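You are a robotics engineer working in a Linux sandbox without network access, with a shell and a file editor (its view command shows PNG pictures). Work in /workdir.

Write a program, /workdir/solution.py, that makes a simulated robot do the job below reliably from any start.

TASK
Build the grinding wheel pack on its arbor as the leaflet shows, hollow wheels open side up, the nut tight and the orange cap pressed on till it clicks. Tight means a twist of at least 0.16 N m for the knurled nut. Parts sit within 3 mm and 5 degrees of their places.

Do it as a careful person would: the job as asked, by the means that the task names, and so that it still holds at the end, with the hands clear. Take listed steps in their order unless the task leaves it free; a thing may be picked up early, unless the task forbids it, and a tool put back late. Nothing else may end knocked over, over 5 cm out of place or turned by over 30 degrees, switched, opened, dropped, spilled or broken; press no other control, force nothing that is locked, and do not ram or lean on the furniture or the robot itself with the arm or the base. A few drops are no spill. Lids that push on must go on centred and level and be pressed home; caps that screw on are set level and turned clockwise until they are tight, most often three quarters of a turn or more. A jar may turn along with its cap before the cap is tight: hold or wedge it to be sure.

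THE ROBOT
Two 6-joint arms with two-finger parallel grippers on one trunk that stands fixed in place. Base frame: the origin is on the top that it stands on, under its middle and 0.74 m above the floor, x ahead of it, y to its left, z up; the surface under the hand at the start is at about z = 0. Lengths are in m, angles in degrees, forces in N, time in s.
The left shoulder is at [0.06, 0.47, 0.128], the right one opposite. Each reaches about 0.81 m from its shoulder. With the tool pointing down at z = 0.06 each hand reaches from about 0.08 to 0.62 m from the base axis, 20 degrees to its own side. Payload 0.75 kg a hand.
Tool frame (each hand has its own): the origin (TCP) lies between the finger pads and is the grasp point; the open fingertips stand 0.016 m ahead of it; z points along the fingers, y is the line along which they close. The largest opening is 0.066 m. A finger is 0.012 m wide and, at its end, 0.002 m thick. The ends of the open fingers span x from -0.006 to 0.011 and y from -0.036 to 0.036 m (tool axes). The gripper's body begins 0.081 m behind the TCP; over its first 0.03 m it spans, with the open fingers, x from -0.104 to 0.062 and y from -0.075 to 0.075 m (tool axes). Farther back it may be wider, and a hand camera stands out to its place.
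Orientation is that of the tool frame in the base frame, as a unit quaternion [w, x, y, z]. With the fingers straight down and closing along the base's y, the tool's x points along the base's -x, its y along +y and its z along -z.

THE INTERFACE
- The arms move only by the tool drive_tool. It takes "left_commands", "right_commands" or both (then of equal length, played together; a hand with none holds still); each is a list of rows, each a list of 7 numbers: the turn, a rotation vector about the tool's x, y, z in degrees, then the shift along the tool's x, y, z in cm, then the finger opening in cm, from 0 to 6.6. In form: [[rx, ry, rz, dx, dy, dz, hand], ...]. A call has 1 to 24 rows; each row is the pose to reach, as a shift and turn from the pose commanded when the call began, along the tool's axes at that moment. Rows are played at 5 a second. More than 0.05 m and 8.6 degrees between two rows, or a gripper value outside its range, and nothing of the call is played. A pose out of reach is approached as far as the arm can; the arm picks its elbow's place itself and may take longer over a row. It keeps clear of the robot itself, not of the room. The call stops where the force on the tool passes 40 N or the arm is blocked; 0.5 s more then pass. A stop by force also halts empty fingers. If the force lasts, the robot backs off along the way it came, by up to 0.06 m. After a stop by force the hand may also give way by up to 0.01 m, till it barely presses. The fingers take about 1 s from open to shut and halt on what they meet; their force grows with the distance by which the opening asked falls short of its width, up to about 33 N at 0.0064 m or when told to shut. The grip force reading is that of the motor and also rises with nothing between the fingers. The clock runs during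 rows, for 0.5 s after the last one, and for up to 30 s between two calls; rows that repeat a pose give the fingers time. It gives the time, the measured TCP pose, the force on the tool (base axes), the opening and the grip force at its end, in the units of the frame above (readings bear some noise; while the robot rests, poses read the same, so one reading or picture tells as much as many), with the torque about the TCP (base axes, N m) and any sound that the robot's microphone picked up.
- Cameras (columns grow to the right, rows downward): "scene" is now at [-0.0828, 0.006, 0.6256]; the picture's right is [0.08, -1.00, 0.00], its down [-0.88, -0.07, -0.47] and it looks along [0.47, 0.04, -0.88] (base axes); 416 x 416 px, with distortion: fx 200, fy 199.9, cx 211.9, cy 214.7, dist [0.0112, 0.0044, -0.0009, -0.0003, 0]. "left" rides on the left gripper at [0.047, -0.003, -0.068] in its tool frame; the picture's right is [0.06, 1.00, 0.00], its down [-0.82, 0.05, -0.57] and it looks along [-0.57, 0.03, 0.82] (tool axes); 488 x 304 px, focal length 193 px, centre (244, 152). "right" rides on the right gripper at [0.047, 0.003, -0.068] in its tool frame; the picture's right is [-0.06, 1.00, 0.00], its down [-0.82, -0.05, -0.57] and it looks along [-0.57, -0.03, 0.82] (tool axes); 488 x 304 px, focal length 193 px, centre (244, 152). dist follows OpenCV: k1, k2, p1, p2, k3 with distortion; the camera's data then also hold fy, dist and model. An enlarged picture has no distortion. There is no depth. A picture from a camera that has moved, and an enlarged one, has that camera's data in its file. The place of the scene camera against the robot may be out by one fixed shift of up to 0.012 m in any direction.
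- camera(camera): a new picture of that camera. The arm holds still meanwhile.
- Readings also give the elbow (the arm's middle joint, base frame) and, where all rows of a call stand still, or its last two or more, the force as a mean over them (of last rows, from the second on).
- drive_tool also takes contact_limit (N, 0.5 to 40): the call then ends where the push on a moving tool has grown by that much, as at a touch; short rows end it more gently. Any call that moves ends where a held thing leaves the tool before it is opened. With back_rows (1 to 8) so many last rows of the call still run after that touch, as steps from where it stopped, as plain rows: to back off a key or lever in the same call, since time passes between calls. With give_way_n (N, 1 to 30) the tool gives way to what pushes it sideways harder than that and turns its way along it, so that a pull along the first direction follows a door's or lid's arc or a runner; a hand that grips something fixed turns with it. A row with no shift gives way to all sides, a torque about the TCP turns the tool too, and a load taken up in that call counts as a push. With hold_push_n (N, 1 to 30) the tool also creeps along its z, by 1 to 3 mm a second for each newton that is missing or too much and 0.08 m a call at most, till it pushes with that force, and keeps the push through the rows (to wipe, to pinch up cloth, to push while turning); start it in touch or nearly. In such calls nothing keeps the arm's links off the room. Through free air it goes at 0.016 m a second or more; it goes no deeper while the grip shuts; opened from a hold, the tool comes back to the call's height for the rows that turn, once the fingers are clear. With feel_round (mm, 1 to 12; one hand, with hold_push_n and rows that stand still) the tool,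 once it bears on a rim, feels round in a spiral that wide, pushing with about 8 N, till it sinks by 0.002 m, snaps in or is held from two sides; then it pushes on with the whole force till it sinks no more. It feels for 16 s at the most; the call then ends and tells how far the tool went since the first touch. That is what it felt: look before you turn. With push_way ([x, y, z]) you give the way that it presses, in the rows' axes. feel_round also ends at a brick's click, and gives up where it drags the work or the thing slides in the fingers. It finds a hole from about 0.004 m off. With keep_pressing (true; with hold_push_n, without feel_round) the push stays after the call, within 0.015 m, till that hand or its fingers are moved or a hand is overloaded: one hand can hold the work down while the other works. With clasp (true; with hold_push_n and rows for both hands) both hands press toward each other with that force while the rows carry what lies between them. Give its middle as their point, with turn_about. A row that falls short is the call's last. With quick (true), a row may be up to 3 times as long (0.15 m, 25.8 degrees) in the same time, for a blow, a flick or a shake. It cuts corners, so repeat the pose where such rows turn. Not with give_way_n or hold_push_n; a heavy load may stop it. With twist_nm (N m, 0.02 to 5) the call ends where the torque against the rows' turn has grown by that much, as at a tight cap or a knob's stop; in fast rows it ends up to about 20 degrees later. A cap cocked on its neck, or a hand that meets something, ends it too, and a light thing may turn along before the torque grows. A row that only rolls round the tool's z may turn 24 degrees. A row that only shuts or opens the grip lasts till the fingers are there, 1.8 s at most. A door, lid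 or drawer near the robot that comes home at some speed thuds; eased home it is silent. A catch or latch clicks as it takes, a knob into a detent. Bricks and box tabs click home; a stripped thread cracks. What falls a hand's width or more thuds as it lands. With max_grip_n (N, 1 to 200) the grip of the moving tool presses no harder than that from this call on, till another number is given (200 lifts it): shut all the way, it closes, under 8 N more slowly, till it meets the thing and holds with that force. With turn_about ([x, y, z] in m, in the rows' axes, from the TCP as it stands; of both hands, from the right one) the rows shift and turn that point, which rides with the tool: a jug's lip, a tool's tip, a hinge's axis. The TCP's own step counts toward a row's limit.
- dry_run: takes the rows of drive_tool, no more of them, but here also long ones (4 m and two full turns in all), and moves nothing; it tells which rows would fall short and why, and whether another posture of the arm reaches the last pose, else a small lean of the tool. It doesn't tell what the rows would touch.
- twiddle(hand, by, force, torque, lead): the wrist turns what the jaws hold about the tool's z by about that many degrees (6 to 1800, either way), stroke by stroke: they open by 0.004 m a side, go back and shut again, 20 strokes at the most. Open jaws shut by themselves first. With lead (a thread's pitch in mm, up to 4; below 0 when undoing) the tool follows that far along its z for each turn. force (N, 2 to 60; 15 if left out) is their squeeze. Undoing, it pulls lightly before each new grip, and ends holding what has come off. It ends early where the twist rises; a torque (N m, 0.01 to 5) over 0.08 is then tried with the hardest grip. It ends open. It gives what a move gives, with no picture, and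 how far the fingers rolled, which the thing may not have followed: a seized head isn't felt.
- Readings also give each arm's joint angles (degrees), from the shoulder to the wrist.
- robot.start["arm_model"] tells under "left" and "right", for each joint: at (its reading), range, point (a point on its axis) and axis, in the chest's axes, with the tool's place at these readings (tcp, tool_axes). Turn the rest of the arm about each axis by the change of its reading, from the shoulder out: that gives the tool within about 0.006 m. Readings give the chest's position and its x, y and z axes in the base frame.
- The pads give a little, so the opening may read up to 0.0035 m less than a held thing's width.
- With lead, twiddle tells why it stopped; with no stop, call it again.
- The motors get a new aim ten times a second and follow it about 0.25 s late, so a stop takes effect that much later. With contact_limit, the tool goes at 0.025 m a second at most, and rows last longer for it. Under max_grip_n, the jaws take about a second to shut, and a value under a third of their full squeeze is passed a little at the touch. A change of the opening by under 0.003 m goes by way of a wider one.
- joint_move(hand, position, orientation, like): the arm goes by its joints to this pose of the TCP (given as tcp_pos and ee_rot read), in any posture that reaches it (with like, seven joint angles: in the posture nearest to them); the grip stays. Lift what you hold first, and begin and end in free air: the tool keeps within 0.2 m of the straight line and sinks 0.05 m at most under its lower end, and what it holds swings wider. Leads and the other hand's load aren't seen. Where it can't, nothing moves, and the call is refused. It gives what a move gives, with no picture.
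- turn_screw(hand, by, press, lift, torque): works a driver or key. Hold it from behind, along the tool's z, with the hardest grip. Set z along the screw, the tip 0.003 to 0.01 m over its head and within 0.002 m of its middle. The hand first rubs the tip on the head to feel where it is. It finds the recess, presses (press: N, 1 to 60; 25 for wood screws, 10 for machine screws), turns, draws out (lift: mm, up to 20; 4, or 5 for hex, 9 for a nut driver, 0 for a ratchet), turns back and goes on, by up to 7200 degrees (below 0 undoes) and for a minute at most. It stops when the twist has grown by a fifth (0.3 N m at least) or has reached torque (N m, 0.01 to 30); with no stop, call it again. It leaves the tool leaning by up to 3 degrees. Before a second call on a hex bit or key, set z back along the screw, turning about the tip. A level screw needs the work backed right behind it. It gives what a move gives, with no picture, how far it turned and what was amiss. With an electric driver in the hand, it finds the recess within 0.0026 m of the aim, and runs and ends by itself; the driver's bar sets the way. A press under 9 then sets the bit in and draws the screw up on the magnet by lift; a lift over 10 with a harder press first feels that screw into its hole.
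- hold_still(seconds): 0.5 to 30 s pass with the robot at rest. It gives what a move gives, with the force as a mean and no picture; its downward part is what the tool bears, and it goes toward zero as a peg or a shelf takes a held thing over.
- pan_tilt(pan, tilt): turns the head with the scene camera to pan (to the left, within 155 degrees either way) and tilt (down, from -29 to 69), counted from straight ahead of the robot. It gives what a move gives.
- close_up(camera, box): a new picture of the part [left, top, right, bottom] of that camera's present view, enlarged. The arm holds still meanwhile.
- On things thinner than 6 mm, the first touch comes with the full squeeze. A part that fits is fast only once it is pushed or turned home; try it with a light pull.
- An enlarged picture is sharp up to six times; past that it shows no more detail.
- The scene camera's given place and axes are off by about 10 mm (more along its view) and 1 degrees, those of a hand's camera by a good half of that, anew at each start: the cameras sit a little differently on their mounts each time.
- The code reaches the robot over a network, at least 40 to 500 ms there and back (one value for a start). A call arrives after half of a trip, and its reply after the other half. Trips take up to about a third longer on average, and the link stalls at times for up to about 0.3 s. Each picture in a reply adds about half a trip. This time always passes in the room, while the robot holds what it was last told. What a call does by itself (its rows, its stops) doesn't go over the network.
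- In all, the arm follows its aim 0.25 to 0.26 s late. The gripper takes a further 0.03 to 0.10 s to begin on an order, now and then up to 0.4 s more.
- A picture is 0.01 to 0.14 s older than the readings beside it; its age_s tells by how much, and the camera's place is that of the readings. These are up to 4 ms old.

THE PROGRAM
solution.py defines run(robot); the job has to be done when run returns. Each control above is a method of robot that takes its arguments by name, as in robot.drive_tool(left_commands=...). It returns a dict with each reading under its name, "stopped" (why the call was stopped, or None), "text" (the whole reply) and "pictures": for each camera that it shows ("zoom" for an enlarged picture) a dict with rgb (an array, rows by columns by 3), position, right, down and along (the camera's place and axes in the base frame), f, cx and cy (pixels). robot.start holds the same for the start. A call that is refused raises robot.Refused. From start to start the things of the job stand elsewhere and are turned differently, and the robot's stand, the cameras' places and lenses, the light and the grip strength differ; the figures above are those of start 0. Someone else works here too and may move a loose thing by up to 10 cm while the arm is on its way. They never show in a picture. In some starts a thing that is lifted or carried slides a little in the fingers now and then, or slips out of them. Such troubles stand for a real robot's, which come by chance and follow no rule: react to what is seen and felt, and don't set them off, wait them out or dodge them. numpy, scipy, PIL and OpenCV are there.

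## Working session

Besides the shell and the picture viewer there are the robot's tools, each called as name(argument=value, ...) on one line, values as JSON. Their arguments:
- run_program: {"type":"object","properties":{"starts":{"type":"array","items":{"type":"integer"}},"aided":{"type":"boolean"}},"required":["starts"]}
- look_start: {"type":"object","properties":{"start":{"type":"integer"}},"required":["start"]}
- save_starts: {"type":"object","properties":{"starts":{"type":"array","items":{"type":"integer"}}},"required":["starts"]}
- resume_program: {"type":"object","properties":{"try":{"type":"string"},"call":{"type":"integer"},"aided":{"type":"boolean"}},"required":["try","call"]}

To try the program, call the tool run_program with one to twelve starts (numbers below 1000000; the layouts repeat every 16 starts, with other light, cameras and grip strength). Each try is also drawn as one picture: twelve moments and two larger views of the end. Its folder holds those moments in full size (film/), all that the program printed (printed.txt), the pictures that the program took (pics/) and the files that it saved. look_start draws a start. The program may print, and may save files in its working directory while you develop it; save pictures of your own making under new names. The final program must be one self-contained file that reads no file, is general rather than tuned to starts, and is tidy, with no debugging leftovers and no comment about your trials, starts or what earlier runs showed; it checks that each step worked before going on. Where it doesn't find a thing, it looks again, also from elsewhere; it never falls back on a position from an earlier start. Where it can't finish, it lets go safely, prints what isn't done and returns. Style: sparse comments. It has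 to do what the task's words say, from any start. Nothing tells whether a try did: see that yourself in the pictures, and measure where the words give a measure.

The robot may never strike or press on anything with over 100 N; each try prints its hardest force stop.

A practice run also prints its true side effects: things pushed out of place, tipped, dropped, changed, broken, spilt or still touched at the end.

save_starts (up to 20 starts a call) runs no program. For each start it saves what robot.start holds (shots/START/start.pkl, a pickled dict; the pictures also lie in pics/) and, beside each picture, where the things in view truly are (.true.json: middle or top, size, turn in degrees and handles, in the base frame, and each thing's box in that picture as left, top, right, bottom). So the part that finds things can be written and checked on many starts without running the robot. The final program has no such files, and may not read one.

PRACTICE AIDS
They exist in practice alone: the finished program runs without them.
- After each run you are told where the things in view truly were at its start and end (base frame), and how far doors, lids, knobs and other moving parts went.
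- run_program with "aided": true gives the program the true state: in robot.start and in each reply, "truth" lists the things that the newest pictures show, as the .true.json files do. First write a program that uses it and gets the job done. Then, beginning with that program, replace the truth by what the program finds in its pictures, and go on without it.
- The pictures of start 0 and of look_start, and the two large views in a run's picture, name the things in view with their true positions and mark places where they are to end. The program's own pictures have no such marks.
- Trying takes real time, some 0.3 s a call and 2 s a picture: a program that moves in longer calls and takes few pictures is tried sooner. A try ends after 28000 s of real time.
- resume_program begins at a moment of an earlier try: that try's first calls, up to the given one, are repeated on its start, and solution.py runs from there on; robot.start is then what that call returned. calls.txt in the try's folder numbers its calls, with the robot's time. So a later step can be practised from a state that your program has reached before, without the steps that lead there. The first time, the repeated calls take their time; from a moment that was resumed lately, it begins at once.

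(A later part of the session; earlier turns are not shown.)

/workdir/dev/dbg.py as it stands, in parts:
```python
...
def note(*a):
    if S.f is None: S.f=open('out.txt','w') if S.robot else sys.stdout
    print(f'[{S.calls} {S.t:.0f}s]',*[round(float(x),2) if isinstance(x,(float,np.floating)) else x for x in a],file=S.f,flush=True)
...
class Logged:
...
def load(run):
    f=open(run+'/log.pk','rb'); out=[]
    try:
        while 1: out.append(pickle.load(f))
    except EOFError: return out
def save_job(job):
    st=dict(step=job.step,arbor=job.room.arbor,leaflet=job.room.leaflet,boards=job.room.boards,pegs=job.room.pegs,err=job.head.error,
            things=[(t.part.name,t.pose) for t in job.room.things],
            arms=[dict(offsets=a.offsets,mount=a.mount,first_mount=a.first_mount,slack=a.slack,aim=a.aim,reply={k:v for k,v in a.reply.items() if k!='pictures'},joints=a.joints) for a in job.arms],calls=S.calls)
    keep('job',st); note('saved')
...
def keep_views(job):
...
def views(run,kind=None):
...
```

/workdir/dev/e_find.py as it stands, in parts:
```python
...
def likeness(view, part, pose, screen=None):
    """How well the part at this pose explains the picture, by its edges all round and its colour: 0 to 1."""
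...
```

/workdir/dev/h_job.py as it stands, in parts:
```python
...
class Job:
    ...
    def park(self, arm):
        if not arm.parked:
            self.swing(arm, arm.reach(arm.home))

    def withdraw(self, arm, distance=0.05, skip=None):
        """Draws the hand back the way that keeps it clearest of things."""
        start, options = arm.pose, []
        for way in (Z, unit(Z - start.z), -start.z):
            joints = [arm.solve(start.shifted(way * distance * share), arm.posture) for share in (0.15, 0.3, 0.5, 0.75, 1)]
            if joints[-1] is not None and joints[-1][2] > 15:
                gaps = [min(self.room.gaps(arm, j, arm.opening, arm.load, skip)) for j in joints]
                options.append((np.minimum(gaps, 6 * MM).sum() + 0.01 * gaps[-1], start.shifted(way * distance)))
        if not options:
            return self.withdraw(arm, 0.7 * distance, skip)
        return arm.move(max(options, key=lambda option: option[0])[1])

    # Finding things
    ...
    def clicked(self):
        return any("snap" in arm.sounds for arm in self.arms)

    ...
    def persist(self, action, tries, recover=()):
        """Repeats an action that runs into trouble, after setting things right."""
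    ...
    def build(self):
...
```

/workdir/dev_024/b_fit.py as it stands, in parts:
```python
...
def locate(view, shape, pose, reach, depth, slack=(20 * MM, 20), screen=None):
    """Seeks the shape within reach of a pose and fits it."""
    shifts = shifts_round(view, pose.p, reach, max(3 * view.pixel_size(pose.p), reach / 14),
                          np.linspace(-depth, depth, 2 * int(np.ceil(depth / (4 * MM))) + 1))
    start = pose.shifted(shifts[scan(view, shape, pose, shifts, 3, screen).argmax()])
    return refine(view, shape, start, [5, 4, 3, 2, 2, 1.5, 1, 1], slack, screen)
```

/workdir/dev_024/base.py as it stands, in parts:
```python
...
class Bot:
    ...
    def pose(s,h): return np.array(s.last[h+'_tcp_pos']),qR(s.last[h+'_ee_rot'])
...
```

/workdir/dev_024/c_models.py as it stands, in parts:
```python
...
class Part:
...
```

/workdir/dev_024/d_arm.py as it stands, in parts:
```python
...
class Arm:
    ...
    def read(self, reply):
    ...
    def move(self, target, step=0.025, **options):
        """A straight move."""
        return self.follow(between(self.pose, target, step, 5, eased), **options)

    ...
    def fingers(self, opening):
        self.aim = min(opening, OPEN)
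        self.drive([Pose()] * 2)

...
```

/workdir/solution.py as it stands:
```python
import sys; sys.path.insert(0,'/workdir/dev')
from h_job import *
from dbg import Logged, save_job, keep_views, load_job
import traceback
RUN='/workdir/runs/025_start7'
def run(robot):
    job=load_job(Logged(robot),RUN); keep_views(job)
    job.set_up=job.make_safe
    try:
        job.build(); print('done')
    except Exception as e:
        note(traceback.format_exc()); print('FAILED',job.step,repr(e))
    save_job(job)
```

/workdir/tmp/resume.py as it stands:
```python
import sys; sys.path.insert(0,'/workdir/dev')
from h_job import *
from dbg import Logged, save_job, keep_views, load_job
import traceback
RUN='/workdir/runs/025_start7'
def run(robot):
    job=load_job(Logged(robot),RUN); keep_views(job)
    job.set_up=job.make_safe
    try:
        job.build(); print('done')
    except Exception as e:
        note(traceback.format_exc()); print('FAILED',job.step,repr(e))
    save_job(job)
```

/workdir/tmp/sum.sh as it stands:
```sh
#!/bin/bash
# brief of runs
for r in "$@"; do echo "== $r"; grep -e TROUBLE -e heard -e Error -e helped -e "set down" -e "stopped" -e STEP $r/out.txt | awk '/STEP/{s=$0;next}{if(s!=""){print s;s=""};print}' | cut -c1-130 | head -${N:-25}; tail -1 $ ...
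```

resume_program(try="025_start7", call=461)

```text
start 7: the program ran to its end; ended at 1040 s after 244 calls; force stops 0; side effects: none; picture: runs/026_start7/film.png
truly, at the start (base frame, m): back flange middle [0.185, -0.136, 0.023], turned -97.0 degrees; flat grinding wheel middle [0.137, 0.105, 0.023], turned -90.0 degrees; short spacer middle [0.217, 0.265, 0.023], turned -90.0 degrees; pointed grinding wheel middle [0.217, 0.185, 0.023], turned -90.0 degrees; long spacer middle [0.07, 0.333, 0.01], turned 46.0 degrees; dish grinding wheel middle [0.291, 0.139, 0.007], turned 10.0 degrees; short spacer middle [0.255, -0.225, 0.023], turned -97.0 degrees; cup grinding wheel middle [0.282, 0.005, 0.01], turned 23.0 degrees; clamp collar middle [0.137, 0.185, 0.023], turned -90.0 degrees; knurled nut middle [0.07, -0.2, 0.01], turned 12.0 degrees; thread cap middle [0.04, -0.303, 0.008], turned 136.0 degrees; wheel pack leaflet middle [0.452, -0.019, 0.133], turned -93.0 degrees; peg board middle [0.177, 0.185, 0.012], turned -90.0 degrees; peg board middle [0.215, -0.22, 0.012], turned -97.0 degrees
truly, at the end (base frame, m): flat grinding wheel middle [0.167, -0.01, 0.058], turned 3.0 degrees; short spacer middle [0.167, -0.01, 0.115], turned -120.0 degrees; pointed grinding wheel middle [0.167, -0.01, 0.078], turned -109.0 degrees; dish grinding wheel middle [0.167, -0.01, 0.109], turned -17.0 degrees; short spacer middle [0.167, -0.01, 0.068], turned -85.0 degrees; cup grinding wheel middle [0.167, -0.01, 0.13], turned 66.0 degrees; clamp collar middle [0.167, -0.01, 0.133], turned -50.0 degrees; knurled nut middle [0.167, -0.01, 0.148], turned 11.0 degrees; thread cap middle [0.167, -0.01, 0.169], turned 116.0 degrees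; shipping label middle [0.325, 0.755, 0.075], turned -90.0 degrees; peg board middle [0.215, -0.22, 0.012], turned -97.0 degrees; label feeder middle [0.351, 0.755, 0.038], turned -90.0 degrees; peg board middle [0.177, 0.185, 0.012], turned -90.0 degrees; work shorts middle [0.04, -0.752, 0.032], its own corners (two of the hem, then the upper outer ends) [[-0.005, -0.744, 0.001], [0.006, -0.857, 0.001], [0.115, -0.866, 0.006], [0.135, -0.745, 0.002]], the middle of its top edge [0.072, -0.827, 0.001], 19% lying open
done
```

```bash
cd /workdir; grep -v -e found -e settle -e stroke -e "on arbor" runs/026_start7/out.txt | head -70 | cut -c1-150
```

```text
[15 704s] STEP 8 clamp collar
[15 704s]   grasp 8.05 left lean 0.09 30.0 [  76.4   -0.6  131.1   -0.2   49.5 -116.1]
[20 726s]   inspect clamp collar 0.64 29.48 alike 0.64 29.5
[20 726s]     rival 0.23 [-1.2  1.2 -1.8]
[20 726s]     rested [130.9 193.4  22.1] 29.5 0.37
[20 726s]   grasp 7.38 left lean 7.44 30.0 [  73.6   -4.4  136.     5.1   41.9 -111.1]
[22 728s]   inspect clamp collar 0.62 29.0 alike 0.62 28.96
[22 728s]     rival 0.18 [-3.8 -1.  -8.4]
[22 728s]     rested [130.1 193.4  22.2] 28.96 0.31
[22 728s]   grasp 6.88 left lean 7.44 30.0 [  73.3   -4.3  135.8    6.    42.4 -113.4]
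[24 730s]   track 0.57 0.68 [-1.2  0.3 -5.1] 2.14
[27 733s]   track 0.54 0.68 [0.3 0.4 1.8] 0.11
[29 735s]   at grip [ 0.7  0.8 -0.2] [ 2.3 -3.5 -0.9]
[30 736s]   shut 31.9 [ 3.6  0.4 12.3]
[32 739s]    stopped stopped in row 2 (left hand): the held thing left the tool; the commanded pose is now the 
[32 739s] TROUBLE it slipped out of the fingers
[38 752s] leaflet [357.9 -12.3  -0.4] 0.86 boards [array([ 212.7, -215.4,    0. ]), array([175.2, 186.5,   0. ])] 11
[53 763s]   grasp 8.52 left lean 4.01 30.0 [  75.8   -3.3  134.6   -2.    45.  -158.2]
[58 783s]   inspect clamp collar 0.17 10.11 alike 0.14 32.05
[58 783s]     rival 0.12 [ -0.1  -3.2 -17.7]
[58 783s] TROUBLE it isn't where it was seen
[64 799s] leaflet [357.9 -12.3  -0.4] 0.86 boards [array([ 212.7, -215.4,    0. ]), array([175.2, 186.5,   0. ])] 11
[76 799s]   grasp 4.07 left lean 0.75 0.0 [ 74.2  -4.2 137.4  -0.4  46.2   4. ]
[78 811s]   inspect clamp collar 0.67 1.37 alike 0.67 0.68
[78 811s]     rival 0.25 [-0.7  3.  -4.5]
[78 811s]     rested [129.1 229.1  14.7] 0.68 0.43
[78 811s]   grasp 7.23 left lean 0.68 0.0 [ 75.   -5.  137.7  -0.9  47.5 -43.7]
[80 814s]   inspect clamp collar 0.69 0.38 alike 0.69 0.05
[80 814s]     rival 0.22 [ 0.2 -1.3 -4.5]
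[80 814s]     rested [129.8 229.   14.6] 0.05 0.5
[80 814s]   grasp 5.23 left lean 0.05 0.0 [ 74.3  -5.  137.8  -0.   47.3 -44.4]
[82 816s]   track 0.64 0.75 [ 0.2 -0.7 -3.3] 0.24
[85 819s]   track 0.55 0.68 [-0.4  0.4  0.5] 0.1
[88 822s]   at grip [ 0.4 -1.4 -0.4] [ 1.1 -3.2 -1.2]
[89 823s]   shut 31.2 [ 3.8 -1.6 13.3]
[92 825s]   in hand 0.61 [ 3.8  0.6 12.9] 0.36 free 0.63 [ 3.7  0.5 13. ] 1.89 was [ 3.8 -0.  13.3] 31.2
[94 830s]   in hand 0.49 [ 4.   0.6 12.7] 0.2 free 0.49 [ 4.1  0.6 12.5] 0.28 was [ 3.8  0.6 12.9] 31.2
[94 830s]   arbor offset [ 0.7 -0.2  0.6] 0.7
[96 832s]   over tip [-0.6  1.1  5.7] [-3.   9.4 -3.2]
[97 833s]   lowered False 154.0 158.75 [ 1.3 -1.7] [ 1.2 -8.7  2.5] 31.2
[98 834s]   lowered False 154.0 151.02 [0.1 0.4] [ 3.1 -9.6  1.7] 31.2
[99 836s]   lowered False 140.2 140.29 [1.4 0.3] [ 0.4 -1.8  2.2] 31.2
[102 838s] STEP 9 knurled nut
[102 838s]   grasp 1.91 right lean 1.24 0.0 [ 88.8   0.1 132.9  -1.6  47.4   2.4]
[105 848s]   inspect knurled nut 0.57 0.53 alike 0.57 0.55
[105 848s]     rival 0.31 [ 0.7 -2.1 -6.4]
[105 848s]     rested [  70.6 -197.6    9.9] 0.0 0.54
[105 848s]   grasp 1.68 right lean 0.0 0.0 [ 87.8   0.2 134.    0.   45.9  -1.2]
[107 850s]   track 0.41 0.53 [-0.   0.5 -2.8] 0.1
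[111 854s]   track 0.37 0.51 [-0.1 -0.3  0.8] 0.36
[113 856s]   at grip [-1.   0.1  0.6] [-0.4 -4.8 -0.2]
[114 857s]   shut 28.5 [ 3.6 -0.9  9.6]
[117 859s]   in hand 0.35 [ 3.6  1.1 10.1] 0.29 free 0.48 [4.1 0.7 9. ] 1.32 was [ 3.6 -0.   9.6] 28.5
[119 863s]   in hand 0.25 [4.3 1.6 9.1] 0.13 free 0.46 [4.2 0.6 9. ] 0.85 was [4.1 0.7 9. ] 28.5
[119 863s]   arbor offset [-0.1 -0.  -0.1] 0.66
[121 865s]   over tip [-0.3 -0.2  7.1] [1.5 9.4 0.8]
[122 870s]   lowered True 154.0 157.71 [-1.8 -0.4] [0.2 8.6 1.7] 28.5
[123 872s]   lowered True 154.0 148.76 [-1.8 -0. ] [-0.3  2.2  2.4] 28.5
[208 993s]    twist 107.17 3.1 0.6
[209 994s]    twist 111.29 3.2 0.6
[210 994s]    twist 115.3 3.2 0.6
[211 995s]    twist 119.41 1.1 0.6
[212 996s]    twist 123.17 2.4 0.6
[213 997s]    twist 127.17 1.9 0.6
[214 998s]    twist 131.03 3.1 0.6
[215 999s]    twist 134.99 1.9 0.6
[216 1000s]    twist 138.89 4.3 0.6
[219 1002s] STEP 10 orange cap
[219 1002s]   grasp 2.79 right lean 1.55 0.0 [ 98.  -17.6 151.6  -1.6  47.1  -2.4]
[222 1010s]   inspect orange cap 0.76 0.69 alike 0.76 0.64
```

```bash
cd /workdir && python3 - <<'E'
import sys; sys.path.insert(0,'dev')
from dbg import load
import numpy as np
for run,a,b in (('runs/025_start7',254,259),('runs/026_start7',29,34),('runs/026_start7',88,92)):
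    L=load(run)
    for i in range(a,b):
        n,k,r=L[i]
        if n=='drive_tool': print(i,len(k['left_commands']),np.round(k['left_commands'][-1],1),np.round(np.array(r['left_tcp_pos'])*1000,1),r['left_opening'],r['left_finger_force'],r['left_ft_force'],r.get('heard'),(r['stopped'] or '')[:200])
    print()
E
tail -5 runs/025_start7/printed.txt | cut -c1-200; cat runs/025_start7/*.txt | grep -i -e slip -e slid | head
```

```text
254 1 [ 0.1  0.1 -0.6  0.4  0.3  0.1  4.7] [140.  185.4  28.6] 0.0474 0.0 [-0.1, -0.5, 1.9] None 
255 2 [0. 0. 0. 0. 0. 0. 0.] [139.4 186.3  27.5] 0.0312 22.4 [-0.8, -0.7, 3.3] None 
256 1 [-0.8 -1.1 -0.1 -0.5  0.4 -2.2  0. ] [139.8 186.2  41.5] 0.0323 0.0 [-1.3, 0.6, -2.6] None 
257 2 [-0.1  0.1 -0.1  0.1  0.1 -3.1  0. ] [143.  184.8  57.9] 0.0 18.2 [0.9, -1.2, 2.2] None stopped in row 2 (left hand): the held thing left the tool; the commanded pose is now the measured one
258 2 [0. 0. 0. 0. 0. 0. 0.] [143.  185.   57.6] 0.0 17.6 [0.9, -0.3, 2.7] None 

29 1 [ 0.3  0.5  0.7 -0.5 -0.6 -0.1  4.7] [129.3 191.9  30.3] 0.0469 0.1 [2.3, -3.5, -0.9] None 
30 2 [0. 0. 0. 0. 0. 0. 0.] [128.2 191.9  30.2] 0.0319 22.6 [0.7, -4.7, -1.1] None 
31 1 [-0.5  0.3 -0.   0.2  0.7 -1.8  0. ] [127.5 193.5  43.8] 0.0319 22.8 [0.5, 0.8, -4.2] None 
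32 2 [ 0.1  0.2 -0.7  0.3 -0.2 -3.1  0. ] [130.4 198.2  75.8] 0.0 17.7 [-1.5, -1.5, 0.2] None stopped in row 2 (left hand): the held thing left the tool; the commanded pose is now the measured one
33 2 [0. 0. 0. 0. 0. 0. 0.] [130.4 198.2  75.8] 0.0 18.5 [0.5, -1.0, -0.1] None 

88 1 [-1.2 -1.2 -0.2 -0.   0.6 -0.3  4.7] [131.5 220.3  25.1] 0.0469 0.1 [1.1, -3.2, -1.2] None 
89 2 [0. 0. 0. 0. 0. 0. 0.] [132.1 220.3  24.8] 0.0312 22.6 [0.3, -4.1, 2.2] None 
90 1 [-0.5 -0.4 -0.1 -0.3  0.4 -1.8  0. ] [132.4 220.1  39.9] 0.0312 22.6 [-0.6, 0.1, -4.1] None 
91 2 [-0.1  0.1 -0.2  0.1  0.  -3.1  0. ] [134.2 222.7  70.4] 0.0312 23.0 [-1.4, 0.3, -3.7] None 

FAILED 8 Trouble("the fingers can't get at it")
[257 399s] TROUBLE it slipped out of the fingers
```

```bash
cd /workdir && python3 - <<'E'
p='/workdir/dev/h_job.py'; s=open(p).read()
s=s.replace('''        if not options:
            return self.withdraw(arm, 0.7 * distance, skip)
        return arm.move(max(options, key=lambda option: option[0])[1])
''','''        if options:
            arm.move(max(options, key=lambda option: option[0])[1])
        elif distance > 0.01:
            self.withdraw(arm, 0.7 * distance, skip)
''')
s+='''
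    def give_up(self, reason):
        left = ", ".join(part.name for part in PACK[self.step:])
        print(f"Not done: {left or 'taking the hands clear'} ({reason}).")
        for arm in self.arms:
            try:
                self.persist(self.make_safe, 2)
                self.park(arm)
            except Trouble as trouble:
                print(f"The {arm.side} hand isn't parked: {trouble}.")


def run(robot):
    job = Job(robot)
    try:
        job.build()
        print("The pack is built, the nut is tight and the cap has clicked.")
    except (Trouble, robot.Refused) as trouble:
        job.give_up(trouble)
'''
open(p,'w').write(s)
E
cat > tmp/build.py <<'E'
import re,glob
out=['"""Builds the grinding wheel pack on its arbor, tightens the nut and clicks the cap on."""']
for f in sorted(glob.glob('/workdir/dev/[a-h]_*.py')):
    L=[l for l in open(f).read().split('\n') if not l.rstrip().endswith('# DEV')]
    t='\n'.join(L).strip('\n')
    out.append(t)
s=out[0]+'\n'+'\n\n\n'.join(out[1:])+'\n'
open('/workdir/tmp/final.py','w').write(s)
compile(s,'final','exec'); print(len(s.split('\n')),'lines; longest',max(map(len,s.split('\n'))))
E
python3 tmp/build.py; python3 -m pyflakes tmp/final.py 2>&1 | head
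cat > tmp/drops.py <<'E'
import sys; sys.path.insert(0,'/workdir/dev')
from h_job import *
from dbg import Logged, save_job, keep_views
import traceback
def run(robot):
    job=Job(Logged(robot)); keep_views(job)
    rng=np.random.default_rng(int(abs(robot.start['left_tcp_pos'][0])*1e4)); done=set()
    follow=getattr(Arm,'follow0',None) or Arm.follow; Arm.follow0=follow
    def myfollow(arm,path,**o):
        path=list(path)
        if arm.load and job.step not in done and len(path)>5 and not o and sys._getframe(1).f_code.co_name=='swing':
            done.add(job.step)
            if rng.random()<0.6:
                k=int(rng.integers(1,max(2,len(path)*2//3))); follow(arm,path[:k]); note('DROP',arm.load.part.name,arm.pose.p/MM)
                arm.fingers(arm.opening+0.008); arm.fingers(0); return 'left'
        return follow(arm,path,**o)
    Arm.follow=myfollow
    try:
        job.build(); print('done')
    except Exception as e:
        note(traceback.format_exc()); print('FAILED',job.step,repr(e))
    save_job(job)
E
cp tmp/drops.py solution.py; sed -i 's/-e TROUBLE/-e TROUBLE -e DROP/' tmp/sum.sh
```

```text
python3.13: No module named pyflakesTraceback (most recent call last):
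  File "/workdir/tmp/build.py", line 9, in <module>
    compile(s,'final','exec'); print(len(s.split('\n')),'lines; longest',max(map(len,s.split('\n'))))
    ~~~~~~~^^^^^^^^^^^^^^^^^^
  File "final", line 1350
    arm.settle(grip, 1.2 * MM, 1.5 * MM, 3)
IndentationError: expected an indented block after 'if' statement on line 1349
```

run_program(starts=[16,19,22])

```text
start 16: the program ran to its end; ended at 1170 s after 786 calls; force stops 0; side effects: none; picture: runs/027_start16/film.png
truly, at the start (base frame, m): back flange middle [0.315, -0.136, 0.023], turned -93.0 degrees; flat grinding wheel middle [0.182, 0.151, 0.023], turned -109.0 degrees; short spacer middle [0.31, 0.276, 0.023], turned -109.0 degrees; pointed grinding wheel middle [0.284, 0.2, 0.023], turned -109.0 degrees; long spacer middle [0.337, -0.01, 0.01], turned -91.0 degrees; dish grinding wheel middle [0.207, 0.38, 0.007], turned 31.0 degrees; short spacer middle [0.391, -0.22, 0.023], turned -93.0 degrees; cup grinding wheel middle [0.138, -0.193, 0.01], turned 29.0 degrees; clamp collar middle [0.208, 0.226, 0.023], turned -109.0 degrees; knurled nut middle [0.178, -0.316, 0.01], turned 24.0 degrees; thread cap middle [0.274, -0.097, 0.013], turned -17.0 degrees; peg board middle [0.246, 0.213, 0.012], turned -109.0 degrees; peg board middle [0.351, -0.218, 0.012], turned -93.0 degrees; wheel pack leaflet middle [0.575, -0.007, 0.133], turned -97.0 degrees
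truly, at the end (base frame, m): back flange middle [0.267, -0.01, 0.049], turned -39.0 degrees; flat grinding wheel middle [0.267, -0.01, 0.058], turned 51.0 degrees; short spacer middle [0.267, -0.01, 0.115], turned -111.0 degrees; pointed grinding wheel middle [0.267, -0.01, 0.078], turned -167.0 degrees; long spacer middle [0.267, -0.01, 0.093], turned -112.0 degrees; dish grinding wheel middle [0.267, -0.01, 0.109], turned 83.0 degrees; short spacer middle [0.267, -0.01, 0.068], turned -180.0 degrees; cup grinding wheel middle [0.267, -0.01, 0.13], turned 59.0 degrees; clamp collar middle [0.267, -0.01, 0.133], turned 161.0 degrees; knurled nut middle [0.267, -0.01, 0.148], turned 39.0 degrees; thread cap middle [0.267, -0.01, 0.169], turned -111.0 degrees; peg board middle [0.245, 0.214, 0.012], turned -109.0 degrees; peg board middle [0.35, -0.218, 0.012], turned -93.0 degrees; shipping label middle [0.425, 0.755, 0.075], turned -90.0 degrees; work shorts middle [0.14, -0.752, 0.032], its own corners (two of the hem, then the upper outer ends) [[0.095, -0.744, 0.001], [0.106, -0.857, 0.001], [0.215, -0.866, 0.006], [0.235, -0.745, 0.002]], the middle of its top edge [0.172, -0.827, 0.001], 19% lying open; label feeder middle [0.451, 0.755, 0.038], turned -90.0 degrees
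done

start 19: the program ran to its end; ended at 1209 s after 688 calls; force stops 0; side effects: none; picture: runs/027_start19/film.png
truly, at the start (base frame, m): back flange middle [0.102, -0.147, 0.023], turned -90.0 degrees; flat grinding wheel middle [0.087, 0.105, 0.023], turned -90.0 degrees; short spacer middle [0.167, 0.265, 0.023], turned -90.0 degrees; pointed grinding wheel middle [0.167, 0.185, 0.023], turned -90.0 degrees; long spacer middle [0.234, 0.262, 0.01], turned -75.0 degrees; dish grinding wheel middle [-0.012, 0.198, 0.007], turned 107.0 degrees; short spacer middle [0.181, -0.228, 0.023], turned -90.0 degrees; cup grinding wheel middle [-0.003, -0.205, 0.01], turned -8.0 degrees; clamp collar middle [0.087, 0.185, 0.023], turned -90.0 degrees; knurled nut middle [0.258, -0.129, 0.01], turned -8.0 degrees; thread cap middle [0.161, -0.336, 0.018], turned -21.0 degrees; wheel pack leaflet middle [0.425, -0.127, 0.133], turned -95.0 degrees; peg board middle [0.141, -0.228, 0.012], turned -90.0 degrees; peg board middle [0.127, 0.185, 0.012], turned -90.0 degrees
truly, at the end (base frame, m): flat grinding wheel middle [0.117, -0.01, 0.058], turned -52.0 degrees; short spacer middle [0.117, -0.01, 0.115], turned 10.0 degrees; pointed grinding wheel middle [0.117, -0.01, 0.078], turned -58.0 degrees; long spacer middle [0.117, -0.01, 0.093], turned -74.0 degrees; dish grinding wheel middle [0.117, -0.01, 0.109], turned 114.0 degrees; cup grinding wheel middle [0.117, -0.01, 0.13], turned 37.0 degrees; clamp collar middle [0.117, -0.01, 0.133], turned 163.0 degrees; knurled nut middle [0.117, -0.01, 0.148], turned -8.0 degrees; thread cap middle [0.117, -0.01, 0.169], turned 10.0 degrees; peg board middle [0.141, -0.228, 0.012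], turned -90.0 degrees; label feeder middle [0.301, 0.755, 0.038], turned -90.0 degrees; peg board middle [0.127, 0.186, 0.012], turned -90.0 degrees; wheel pack leaflet middle [0.425, -0.127, 0.133], turned -95.0 degrees; work shorts middle [-0.01, -0.752, 0.032], its own corners (two of the hem, then the upper outer ends) [[-0.055, -0.744, 0.001], [-0.044, -0.857, 0.001], [0.065, -0.866, 0.006], [0.085, -0.745, 0.002]], the middle of its top edge [0.022, -0.827, 0.001], 19% lying open
done

start 22: the program ran to its end; ended at 917 s after 666 calls; force stops 0; side effects: none; picture: runs/027_start22/film.png
truly, at the start (base frame, m): back flange middle [0.157, -0.093, 0.023], turned -87.0 degrees; flat grinding wheel middle [0.194, 0.194, 0.023], turned -93.0 degrees; short spacer middle [0.283, 0.349, 0.023], turned -93.0 degrees; pointed grinding wheel middle [0.279, 0.269, 0.023], turned -93.0 degrees; long spacer middle [0.386, 0.165, 0.01], turned -102.0 degrees; dish grinding wheel middle [0.411, 0.281, 0.007], turned 148.0 degrees; short spacer middle [0.24, -0.169, 0.023], turned -87.0 degrees; cup grinding wheel middle [0.367, 0.01, 0.01], turned 89.0 degrees; clamp collar middle [0.199, 0.274, 0.023], turned -93.0 degrees; knurled nut middle [0.111, -0.2, 0.01], turned 12.0 degrees; thread cap middle [0.379, -0.065, 0.008], turned -60.0 degrees; peg board middle [0.239, 0.272, 0.012], turned -93.0 degrees; work shorts middle [0.139, -0.702, 0.032], its own corners (two of the hem, then the upper outer ends) [[0.095, -0.694, 0.001], [0.105, -0.807, 0.001], [0.214, -0.816, 0.006], [0.235, -0.695, 0.002]], the middle of its top edge [0.172, -0.777, 0.001], 19% lying open; wheel pack leaflet middle [0.567, 0.01, 0.133], turned -93.0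 degrees; peg board middle [0.2, -0.171, 0.012], turned -87.0 degrees
truly, at the end (base frame, m): flat grinding wheel middle [0.267, 0.04, 0.058], turned -100.0 degrees; short spacer middle [0.267, 0.04, 0.068], turned -20.0 degrees; pointed grinding wheel middle [0.267, 0.04, 0.078], turned 175.0 degrees; long spacer middle [0.267, 0.04, 0.093], turned -102.0 degrees; dish grinding wheel middle [0.267, 0.04, 0.109], turned 35.0 degrees; cup grinding wheel middle [0.267, 0.04, 0.13], turned 89.0 degrees; clamp collar middle [0.267, 0.04, 0.133], turned -106.0 degrees; knurled nut middle [0.267, 0.04, 0.148], turned -106.0 degrees; thread cap middle [0.267, 0.04, 0.169], turned -7.0 degrees; peg board middle [0.238, 0.272, 0.012], turned -94.0 degrees; work shorts middle [0.139, -0.702, 0.032], its own corners (two of the hem, then the upper outer ends) [[0.095, -0.694, 0.001], [0.105, -0.807, 0.001], [0.214, -0.816, 0.006], [0.235, -0.695, 0.002]], the middle of its top edge [0.172, -0.777, 0.001], 19% lying open; peg board middle [0.2, -0.171, 0.012], turned -87.0 degrees; shipping label middle [0.425, 0.805, 0.075], turned -90.0 degrees; label feeder middle [0.451, 0.805, 0.038], turned -90.0 degrees
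done
```

```bash
cd /workdir && N=40 tmp/sum.sh runs/027_* | grep -v STEP; grep -h -e "rested" runs/027_*/out.txt | awk '{a=$(NF-1); if(a>8) print}' | cut -c1-80 | head -30
```

```text
== runs/027_start16
[74 127s] DROP flat wheel [175.3 149.7 110.1]
[76 130s] TROUBLE the arm was stopped on its way
[164 274s] DROP pointed wheel [290.7 105.7 147.1]
[165 275s]    heard thud
[166 277s] TROUBLE the arm was stopped on its way
[224 362s] DROP long spacer [350.8  -0.  120.5]
[225 364s]    heard thud
[226 365s] TROUBLE the arm was stopped on its way
[253 404s] TROUBLE it has gone from its place
[308 479s] DROP dish wheel [253.1 195.8 115.6]
[310 482s] TROUBLE the arm was stopped on its way
[367 578s] DROP short spacer [303.8 269.1  84. ]
[369 581s] TROUBLE the arm was stopped on its way
[428 672s] DROP cup wheel [ 169.7 -121.1  120.8]
[429 674s]    heard thud
[430 676s] TROUBLE the arm was stopped on its way
[481 754s] TROUBLE it gives no steady picture
[511 790s] DROP clamp collar [240.3 104.1 155.4]
[512 791s]    heard thud
[513 793s] TROUBLE the arm was stopped on its way
[573 874s] DROP knurled nut [ 178.9 -307.2   67.2]
[575 877s] TROUBLE the arm was stopped on its way
[707 1065s] DROP orange cap [272.5 -98.8 102.2]
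[708 1066s]    heard thud
[709 1068s] TROUBLE the arm was stopped on its way
[749 1118s]   set down [ 116.6 -119.8   12.9] 101.36 [1.1 1.7 2.8]
[781 1162s]    heard snap
[786 1170s] saved
== runs/027_start19
[54 103s] DROP back flange [ 106.1 -144.    88.1]
[56 106s] TROUBLE the arm was stopped on its way
[173 318s] DROP pointed wheel [175.8 175.4  81.2]
[175 322s] TROUBLE the arm was stopped on its way
[199 363s] TROUBLE it isn't where it was seen
[252 447s] DROP long spacer [213.2  86.9 171.6]
[253 449s]    heard thud
[254 451s] TROUBLE the arm was stopped on its way
[341 602s] DROP short spacer [174.2  86.1 192. ]
[342 604s]    heard thud
[343 606s] TROUBLE the arm was stopped on its way
[413 733s] DROP cup wheel [   7.8 -190.9  134.2]
[414 735s]    heard thud
[415 737s] TROUBLE the arm was stopped on its way
[474 837s] DROP clamp collar [107.1  93.4 143.2]
[475 839s]    heard thud
[476 840s] TROUBLE the arm was stopped on its way
[526 944s]   helped on [ 1.3 -0.   2.4] [-0.3 -0.2  4.9]
[643 1143s] TROUBLE there is no free way
[683 1200s]    heard snap
[688 1209s] saved
== runs/027_start22
[101 157s] DROP short spacer [268.  -11.9 200. ]
[102 158s]    heard thud
[103 160s] TROUBLE the arm was stopped on its way
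[182 267s] DROP long spacer [339.4  91.  152.1]
[183 269s]    heard thud
[184 270s] TROUBLE the arm was stopped on its way
[236 334s] DROP dish wheel [334.2  96.4 193.7]
[237 335s]    heard thud
[238 337s] TROUBLE the arm was stopped on its way
[278 402s]   set down [414.8 356.   30.3] 96.41 [ 1.1 -1.5  2.8]
[281 405s] TROUBLE it isn't where it was seen
[337 483s] DROP short spacer [ 340.3 -163.2   70. ]
[339 486s] TROUBLE the arm was stopped on its way
[422 602s] DROP clamp collar [212.4 255.6  88.9]
[424 605s] TROUBLE the arm was stopped on its way
[576 815s] TROUBLE it has gone from its place
[609 848s] DROP orange cap [320.9 -55.3 137.1]
[610 850s]    heard thud
[611 851s] TROUBLE the arm was stopped on its way
[660 908s]    heard snap
[666 917s] saved
[101 172s]     rested [171.3 156.1  23.9] 19.78 0.45
[189 310s]     rested [288.1 107.2  12.1] 18.06 0.56
[392 619s]     rested [302.  266.6  22. ] 30.83 0.37
[394 623s]     rested [301.8 267.8  22.3] 32.32 0.4
[537 825s]     rested [229.8  90.1  11.6] 24.98 0.33
[539 828s]     rested [230.2  89.4  11.4] 25.27 0.48
[599 908s]     rested [ 159.1 -287.8   15. ] 89.39 0.31
[695 1051s]     rested [270.5 -94.4  13.7] 138.52 0.52
[697 1053s]     rested [270.2 -95.   12.4] 138.42 0.54
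[732 1096s]     rested [215.1 -98.7   7.9] 180.0 0.56
[752 1120s]     rested [ 115.9 -132.8   11.2] 90.57 0.13
[755 1129s]     rested [ 114.7 -128.6   11.5] 91.52 0.35
[757 1134s]     rested [ 115.  -125.    11.1] 90.2 0.56
[366 652s]     rested [182.   69.5  13.1] 37.67 0.29
[368 656s]     rested [180.9  69.2  12.7] 35.05 0.3
[370 660s]     rested [181.2  68.8  12.9] 35.54 0.41
[501 894s]     rested [108.   97.8  21.8] 27.85 0.5
[262 374s]     rested [331.1  81.4  13.5] 166.35 0.39
[264 380s]     rested [331.   82.2  13.3] 166.67 0.34
[446 628s]     rested [208.4 253.4  18.5] 14.54 0.51
```

```bash
cd /workdir; awk '/STEP 10/{f=1} f' runs/027_start19/out.txt | grep -v settle | head -24 | cut -c1-150; echo; awk -F'[][ ]' '$2>=466 && $2<=505' runs/027_start16/out.txt | grep -v -e settle -e rival | cut -c1-150 | head -40
```

```text
[640 1129s] STEP 10 orange cap
[640 1129s]   grasp 11.06 right lean 1.99 0.0 [ 52.2 -19.4 151.9  -2.5  48.3 -65.8]
[643 1143s]   inspect orange cap 0.71 0.1 alike 0.71 0.17
[643 1143s]     rival 0 [-5.1  1.7  3.8]
[643 1143s]     rested [ 169.5 -337.5   18.5] 0.17 0.56
[643 1143s]   grasp 5.2 right lean 0.17 0.0 [ 51.2 -20.3 152.5  -0.2  47.8 -33.8]
[643 1143s] TROUBLE there is no free way
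[648 1154s] leaflet [ 339.4 -117.    -0.4] 0.86 boards [array([ 148.6, -225.2,    0. ]), array([132. , 185.1,   0. ])] 11
[660 1154s]   found orange cap 0.62 [ 171.6 -335.2   17.1] 2.37
[660 1154s]   grasp 5.31 right lean 2.37 0.0 [ 52.8 -20.5 152.5  -2.8  46.9   2.1]
[662 1170s]   inspect orange cap 0.67 0.74 alike 0.67 0.98
[662 1170s]     rival 0 [-2.9 -1.5 -1.9]
[662 1170s]     rested [ 168.  -337.4   18.5] 0.98 0.53
[662 1170s]   grasp 3.97 right lean 0.98 0.0 [ 51.9 -20.8 152.8  -1.1  47.4  -4.1]
[664 1173s]   track 0.43 0.52 [-0.3  0.1 -3.3] 0.18
[667 1176s]   track 0.45 0.53 [-0.4 -0.1  0.6] 0.22
[668 1178s]   at grip [ 0.2 -0.2  0.1] [2.4 0.  2.6]
[669 1179s]   shut 20.6 [ 2.1 -0.9  9.5]
[672 1182s]   in hand 0.34 [ 2.1  0.1 10.3] 0.17 free 0.36 [2.3 0.  9.9] 0.98 was [ 2.1 -0.   9.5] 20.6
[674 1187s]   in hand 0.26 [ 2.1  0.3 10.4] 0.16 free 0.33 [ 2.7 -0.   9.5] 1.23 was [ 2.1  0.1 10.3] 20.6
[674 1187s]   arbor offset [-0.4 -0.7 -0.3] 0.53
[677 1191s]   over tip [-0.7 -0.2  5.7] [-0.8 -7.8 -3.6]
[678 1195s]   lowered True 160.82 162.46 [-1.4 -0.1] [0.7 7.9 2.2] 20.6
[679 1196s]    press [ -1.7   1.5 179.2] [0.8 6.7 3.6]

[466 720s]   lowered False 140.0 139.24 [-0.4 -0.3] [4.7 9.6 0.8] 54.7
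[467 724s]   lowered True 120.0 119.64 [0.3 1. ] [-0.8 -0.2  4.6] 54.7
[471 728s]   on arbor 0.62 [-0.7 -0.4 -0.9] 0.34 at seat 0.62
[471 728s] STEP 8 clamp collar
[471 728s]   grasp 7.85 left lean 1.08 0.0 [ 58.9  -1.  133.    1.2  47.5 -88.7]
[475 744s]   inspect clamp collar 0.64 2.2 alike 0.63 2.14
[475 744s]     rested [196.2 227.9  15.6] 2.14 0.52
[475 744s]   grasp 10.07 left lean 2.14 0.0 [ 62.5  -0.8 132.6  -2.9  47.9 -23.4]
[477 749s]   inspect clamp collar 0.47 3.62 alike 0.48 3.56
[477 749s]     rested [198.2 230.   22.3] 0.0 0.4
[477 749s]   grasp 3.19 left lean 7.5 7.5 [ 56.8  -4.4 136.7   7.2  42.2 -45.6]
[479 752s]   inspect clamp collar 0.63 2.59 alike 0.62 2.02
[479 752s]     rested [197.7 227.1  15.2] 2.02 0.48
[479 752s]   grasp 6.17 left lean 5.48 7.5 [ 57.7  -2.4 134.8   6.1  44.4 -55.4]
[481 754s]   inspect clamp collar 0.62 2.81 alike 0.62 2.2
[481 754s]     rested [197.4 227.2  15.2] 2.2 0.46
[481 754s] TROUBLE it gives no steady picture
[485 762s] leaflet [476.2   9.8  -0.2] 0.84 boards [array([ 344. , -212.8,    0. ]), array([235.2, 214.2,   0. ])] 11
[497 762s]   found orange cap 0.68 [267.8 -94.1  15.9] 142.4
[497 762s]   found clamp collar 0.65 [203.7 230.7  15. ] 1.06
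[497 762s]   found knurled nut 0.55 [ 176.  -311.6   11.8] 3.64
[497 762s]   grasp 7.89 left lean 1.06 0.0 [ 57.7  -1.1 133.1   1.2  47.4  93.5]
[499 775s]   inspect clamp collar 0.57 2.08 alike 0.53 0.95
[499 775s]     rested [197.  228.9  22.3] 0.0 0.47
[499 775s]   grasp 4.65 left lean 7.5 7.5 [ 64.1   1.4 129.7  -6.8  54.1 136.1]
[501 779s]   inspect clamp collar 0.51 1.73 alike 0.5 1.36
[501 779s]     rested [197.3 228.2  22.3] 0.0 0.39
[501 779s]   grasp 3.44 left lean 7.5 7.5 [ 64.2   1.4 129.6  -7.   54.  134.7]
[503 780s]   track 0.46 0.56 [ 0.1  0.9 -2.7] 0.22
```

```bash
cd /workdir && python3 - <<'E'
import re,glob,numpy as np
np.set_printoptions(precision=1,suppress=True,linewidth=200)
for r in sorted(glob.glob('runs/02[457]_*')):
    rows=[];cur=None
    for l in open(r+'/out.txt'):
        if 'grasp' in l: side=l.split()[4][0]
        if 'rested' in l: cur=[]
        if ' track' in l and cur is not None:
            v=re.findall(r'\[([^\]]*)\]',l)[1].split(); cur.append(float(v[2]))
            if len(cur)==2: rows.append(f'{side}{cur[0]:.0f}/{cur[1]:.0f}')
    print(r[5:],' '.join(rows))
E
grep -h calibrated runs/027_start16/out.txt | tail -1; grep -h mount runs/027_start16/out.txt
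```

```text
024_start13 r-2/1 l-0/0 l-3/1 l-0/0 r2/0 l1/0 r-1/-0 r1/0 l-2/0 r-1/0 r0/0
024_start14 r-2/1 l-1/0 l-2/0 l-1/0 l1/0 l0/0 r-1/0 r-0/-0 l-2/1 r2/-0 r0/1 r-2/1
024_start4 r-2/-0 l0/0 r-2/0 l-2/1 l1/0 l1/0 l-3/1 r-0/0 l-3/1 r2/-0 r-2/-0
024_start5 r-1/0 l-1/0 r-1/-0 l-2/0 l1/1 l1/-0
024_start8 r-1/0 l-1/0 l-1/0 l-0/-0 r0/0 l1/0 r-2/0 r-1/-0 l-2/0 l-1/0 r-0/0 l-0/-0
024_start9 l-0/0 l-0/0 l-1/0 l-1/0 l1/0 l-0/-0 r-2/0 l0/0 l-1/-0 l-0/0 r-1/0
025_start10 r-2/1 l-0/-0 r-3/1 l-1/1 r0/0 l-1/0 l-1/0 r0/-0 l-2/0 r-2/0 r-0/1
025_start11 r-2/0 l-1/-0 r-2/0 l-1/0 l1/0 l-1/-0 l-3/0 r-1/-0 l-2/0 r-2/0 r-1/-0
025_start12 r-2/0 l-0/0 l-0/0 l0/-0 l0/0 l0/-0 r-3/1 r0/0 l-1/0 r-1/0 r-1/-0
025_start15 r-1/0 l-0/-0 r-1/0 l-1/0 r-1/0 l-0/-0 l-3/0 r-1/-0 l-2/1 r0/1 r0/0 r0/0
025_start5 r-1/0 l-1/0 l-3/-0 l-2/0 l2/0 l0/0 r-0/-0 r-1/0 l-2/1 r0/0 r-0/0
025_start7 r-2/0 l-1/1 r-2/1 l-1/1 l2/1 l1/-0 l-2/1 r-0/0 l-3/1
027_start16 r-1/0 l-1/0 l-2/0 r-2/1 l-2/-0 l-1/0 l-2/1 l-3/1 l-3/-0 l-1/0 l-3/-0 l-4/0 r-1/0 r-0/0 l-3/0 l-2/0 r-2/0 r-2/0 r-0/0 r-1/0 r-1/-0
027_start19 r-3/1 r-2/1 l-0/0 r-3/0 l-0/0 l-0/0 l-1/0 l0/0 l-0/0 l-3/1 l-1/0 r-0/-0 r-0/0 l-2/1 l-1/0 r-1/0 r-3/1
027_start22 l-1/0 l-1/0 r-2/-0 l-2/1 l-1/0 l-1/1 l-1/0 l-1/0 l-1/-0 l-1/0 r-1/0 r-2/-0 l0/-0 l-2/1 l-3/1 r-4/0 r-1/-0 r-1/-0
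[21 42s] calibrated [262.6  -6.9   0.7] [-0.9 -0.2  0.9  0.1  3.4 -2.5  0.3 -0.3  0.1  0.1 -0.1 -0. ] [ 0.1 -0.4  0.8  2.5 -1.2 -2.1 -0.3 -0.4 -0.   0.2 -0.2  0. ] worst 0.91
[2 3s] mount left [-6.3 -1.9  2.6] [-0.3 -0.   0.2] 0.85
[4 7s] mount right [-1.6 -1.  -3.4] [0.4 0.  0.1] 0.89
```

```bash
cd /workdir && cat > tmp/t8.py <<'E'
import sys,glob; sys.path.insert(0,'dev')
from h_job import *
from dbg import views
from collections import defaultdict
np.set_printoptions(precision=2,suppress=True,linewidth=200)
def ring2(radius,height,bore=10.25,ch=1,och=0):
    top=[(bore,height/2-ch),(bore+ch,height/2),(radius-och,height/2)]
    return top+[(r,-z) for r,z in top[::-1]]+top[:1]
V=defaultdict(list)
for r in sorted(glob.glob('runs/025_*')):
    prev=None
    for d in views(r,('inspect','track')):
        if d['kind']=='track' and prev and prev['kind']=='inspect' and abs(d['pose'].z[2])>0.9999: V[d['part']].append((prev['view'],d['view'],d['pose']))
        prev=d
for name,R,H,B in (('back flange',21,9,10.25),('clamp collar',16.5,9,10.25),('short spacer',15,10,10.25),('long spacer',15,19,10.25),('knurled nut',15,20,8.25)):
    col=next(p.colour for p in PACK if p.name==name); print(name,len(V[name]))
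    for dr,ch,db in ((0,1,0),(-.3,1,0),(-.5,1,0),(-.3,.6,0),(-.3,.3,0),(0,.5,0),(0.2,1,0)):
        part=Part(name,ring2(R+dr,H,B+db,ch),col); o=[]
        for a,b,P in V[name]:
            row=[]
            for v in (a,b):
                q=locate(v,part.shape,P,4*MM,6*MM,(20*MM,1)); row+=[(q.p[2]-P.p[2])/MM,likeness(v,part,q)]
            o.append(row)
        print('   ',dr,ch,np.median(o,0),np.min(o,0)[[1,3]])
E
python3 tmp/t8.py
```

```text
back flange 6
    0 1 [-1.97  0.55 -1.7   0.52] [0.51 0.48]
    -0.3 1 [-0.37  0.56 -0.56  0.52] [0.5  0.49]
    -0.5 1 [0.53 0.55 0.07 0.51] [0.49 0.47]
    -0.3 0.6 [ 0.11  0.56 -0.51  0.49] [0.48 0.47]
    -0.3 0.3 [-0.1   0.55 -0.68  0.48] [0.43 0.43]
    0 0.5 [-1.87  0.54 -2.04  0.45] [0.46 0.42]
    0.2 1 [-3.06  0.55 -2.56  0.49] [0.5  0.45]
clamp collar 6
    0 1 [-2.55  0.54 -1.99  0.5 ] [0.51 0.43]
    -0.3 1 [-0.81  0.53 -0.45  0.52] [0.51 0.44]
    -0.5 1 [0.4  0.51 0.14 0.51] [0.5  0.43]
    -0.3 0.6 [-0.62  0.54 -0.39  0.45] [0.46 0.36]
    -0.3 0.3 [-0.8   0.55 -0.63  0.48] [0.43 0.36]
    0 0.5 [-3.17  0.54 -2.54  0.44] [0.46 0.38]
    0.2 1 [-4.03  0.53 -2.97  0.46] [0.5  0.42]
short spacer 12
    0 1 [-3.39  0.55 -1.98  0.59] [0.46 0.44]
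    -0.3 1 [-1.3   0.53 -1.13  0.57] [0.44 0.48]
    -0.5 1 [-0.45  0.48 -0.72  0.53] [0.41 0.47]
    -0.3 0.6 [-0.47  0.53 -0.15  0.48] [0.48 0.41]
    -0.3 0.3 [-0.45  0.56 -0.78  0.48] [0.48 0.42]
    0 0.5 [-2.75  0.56 -2.42  0.48] [0.47 0.46]
    0.2 1 [-5.13  0.54 -2.49  0.56] [0.43 0.43]
long spacer 3
    0 1 [-0.05  0.63  1.59  0.54] [0.6  0.52]
    -0.3 1 [1.88 0.62 1.86 0.53] [0.58 0.51]
    -0.5 1 [2.99 0.6  2.67 0.55] [0.55 0.43]
    -0.3 0.6 [2.23 0.64 2.56 0.53] [0.59 0.45]
    -0.3 0.3 [1.93 0.61 1.63 0.49] [0.57 0.47]
    0 0.5 [-0.39  0.58 -0.8   0.48] [0.55 0.34]
    0.2 1 [-1.3   0.62  0.95  0.51] [0.59 0.46]
knurled nut 2
    0 1 [-1.4   0.45 -1.91  0.46] [0.43 0.43]
    -0.3 1 [ 0.43  0.44 -1.21  0.47] [0.42 0.44]
    -0.5 1 [ 0.32  0.43 -0.47  0.46] [0.4  0.41]
    -0.3 0.6 [ 1.16  0.43 -1.15  0.41] [0.41 0.38]
    -0.3 0.3 [ 0.82  0.42 -1.55  0.4 ] [0.41 0.36]
    0 0.5 [-1.72  0.42 -2.75  0.38] [0.39 0.35]
    0.2 1 [-2.71  0.45 -2.57  0.44] [0.44 0.43]
```

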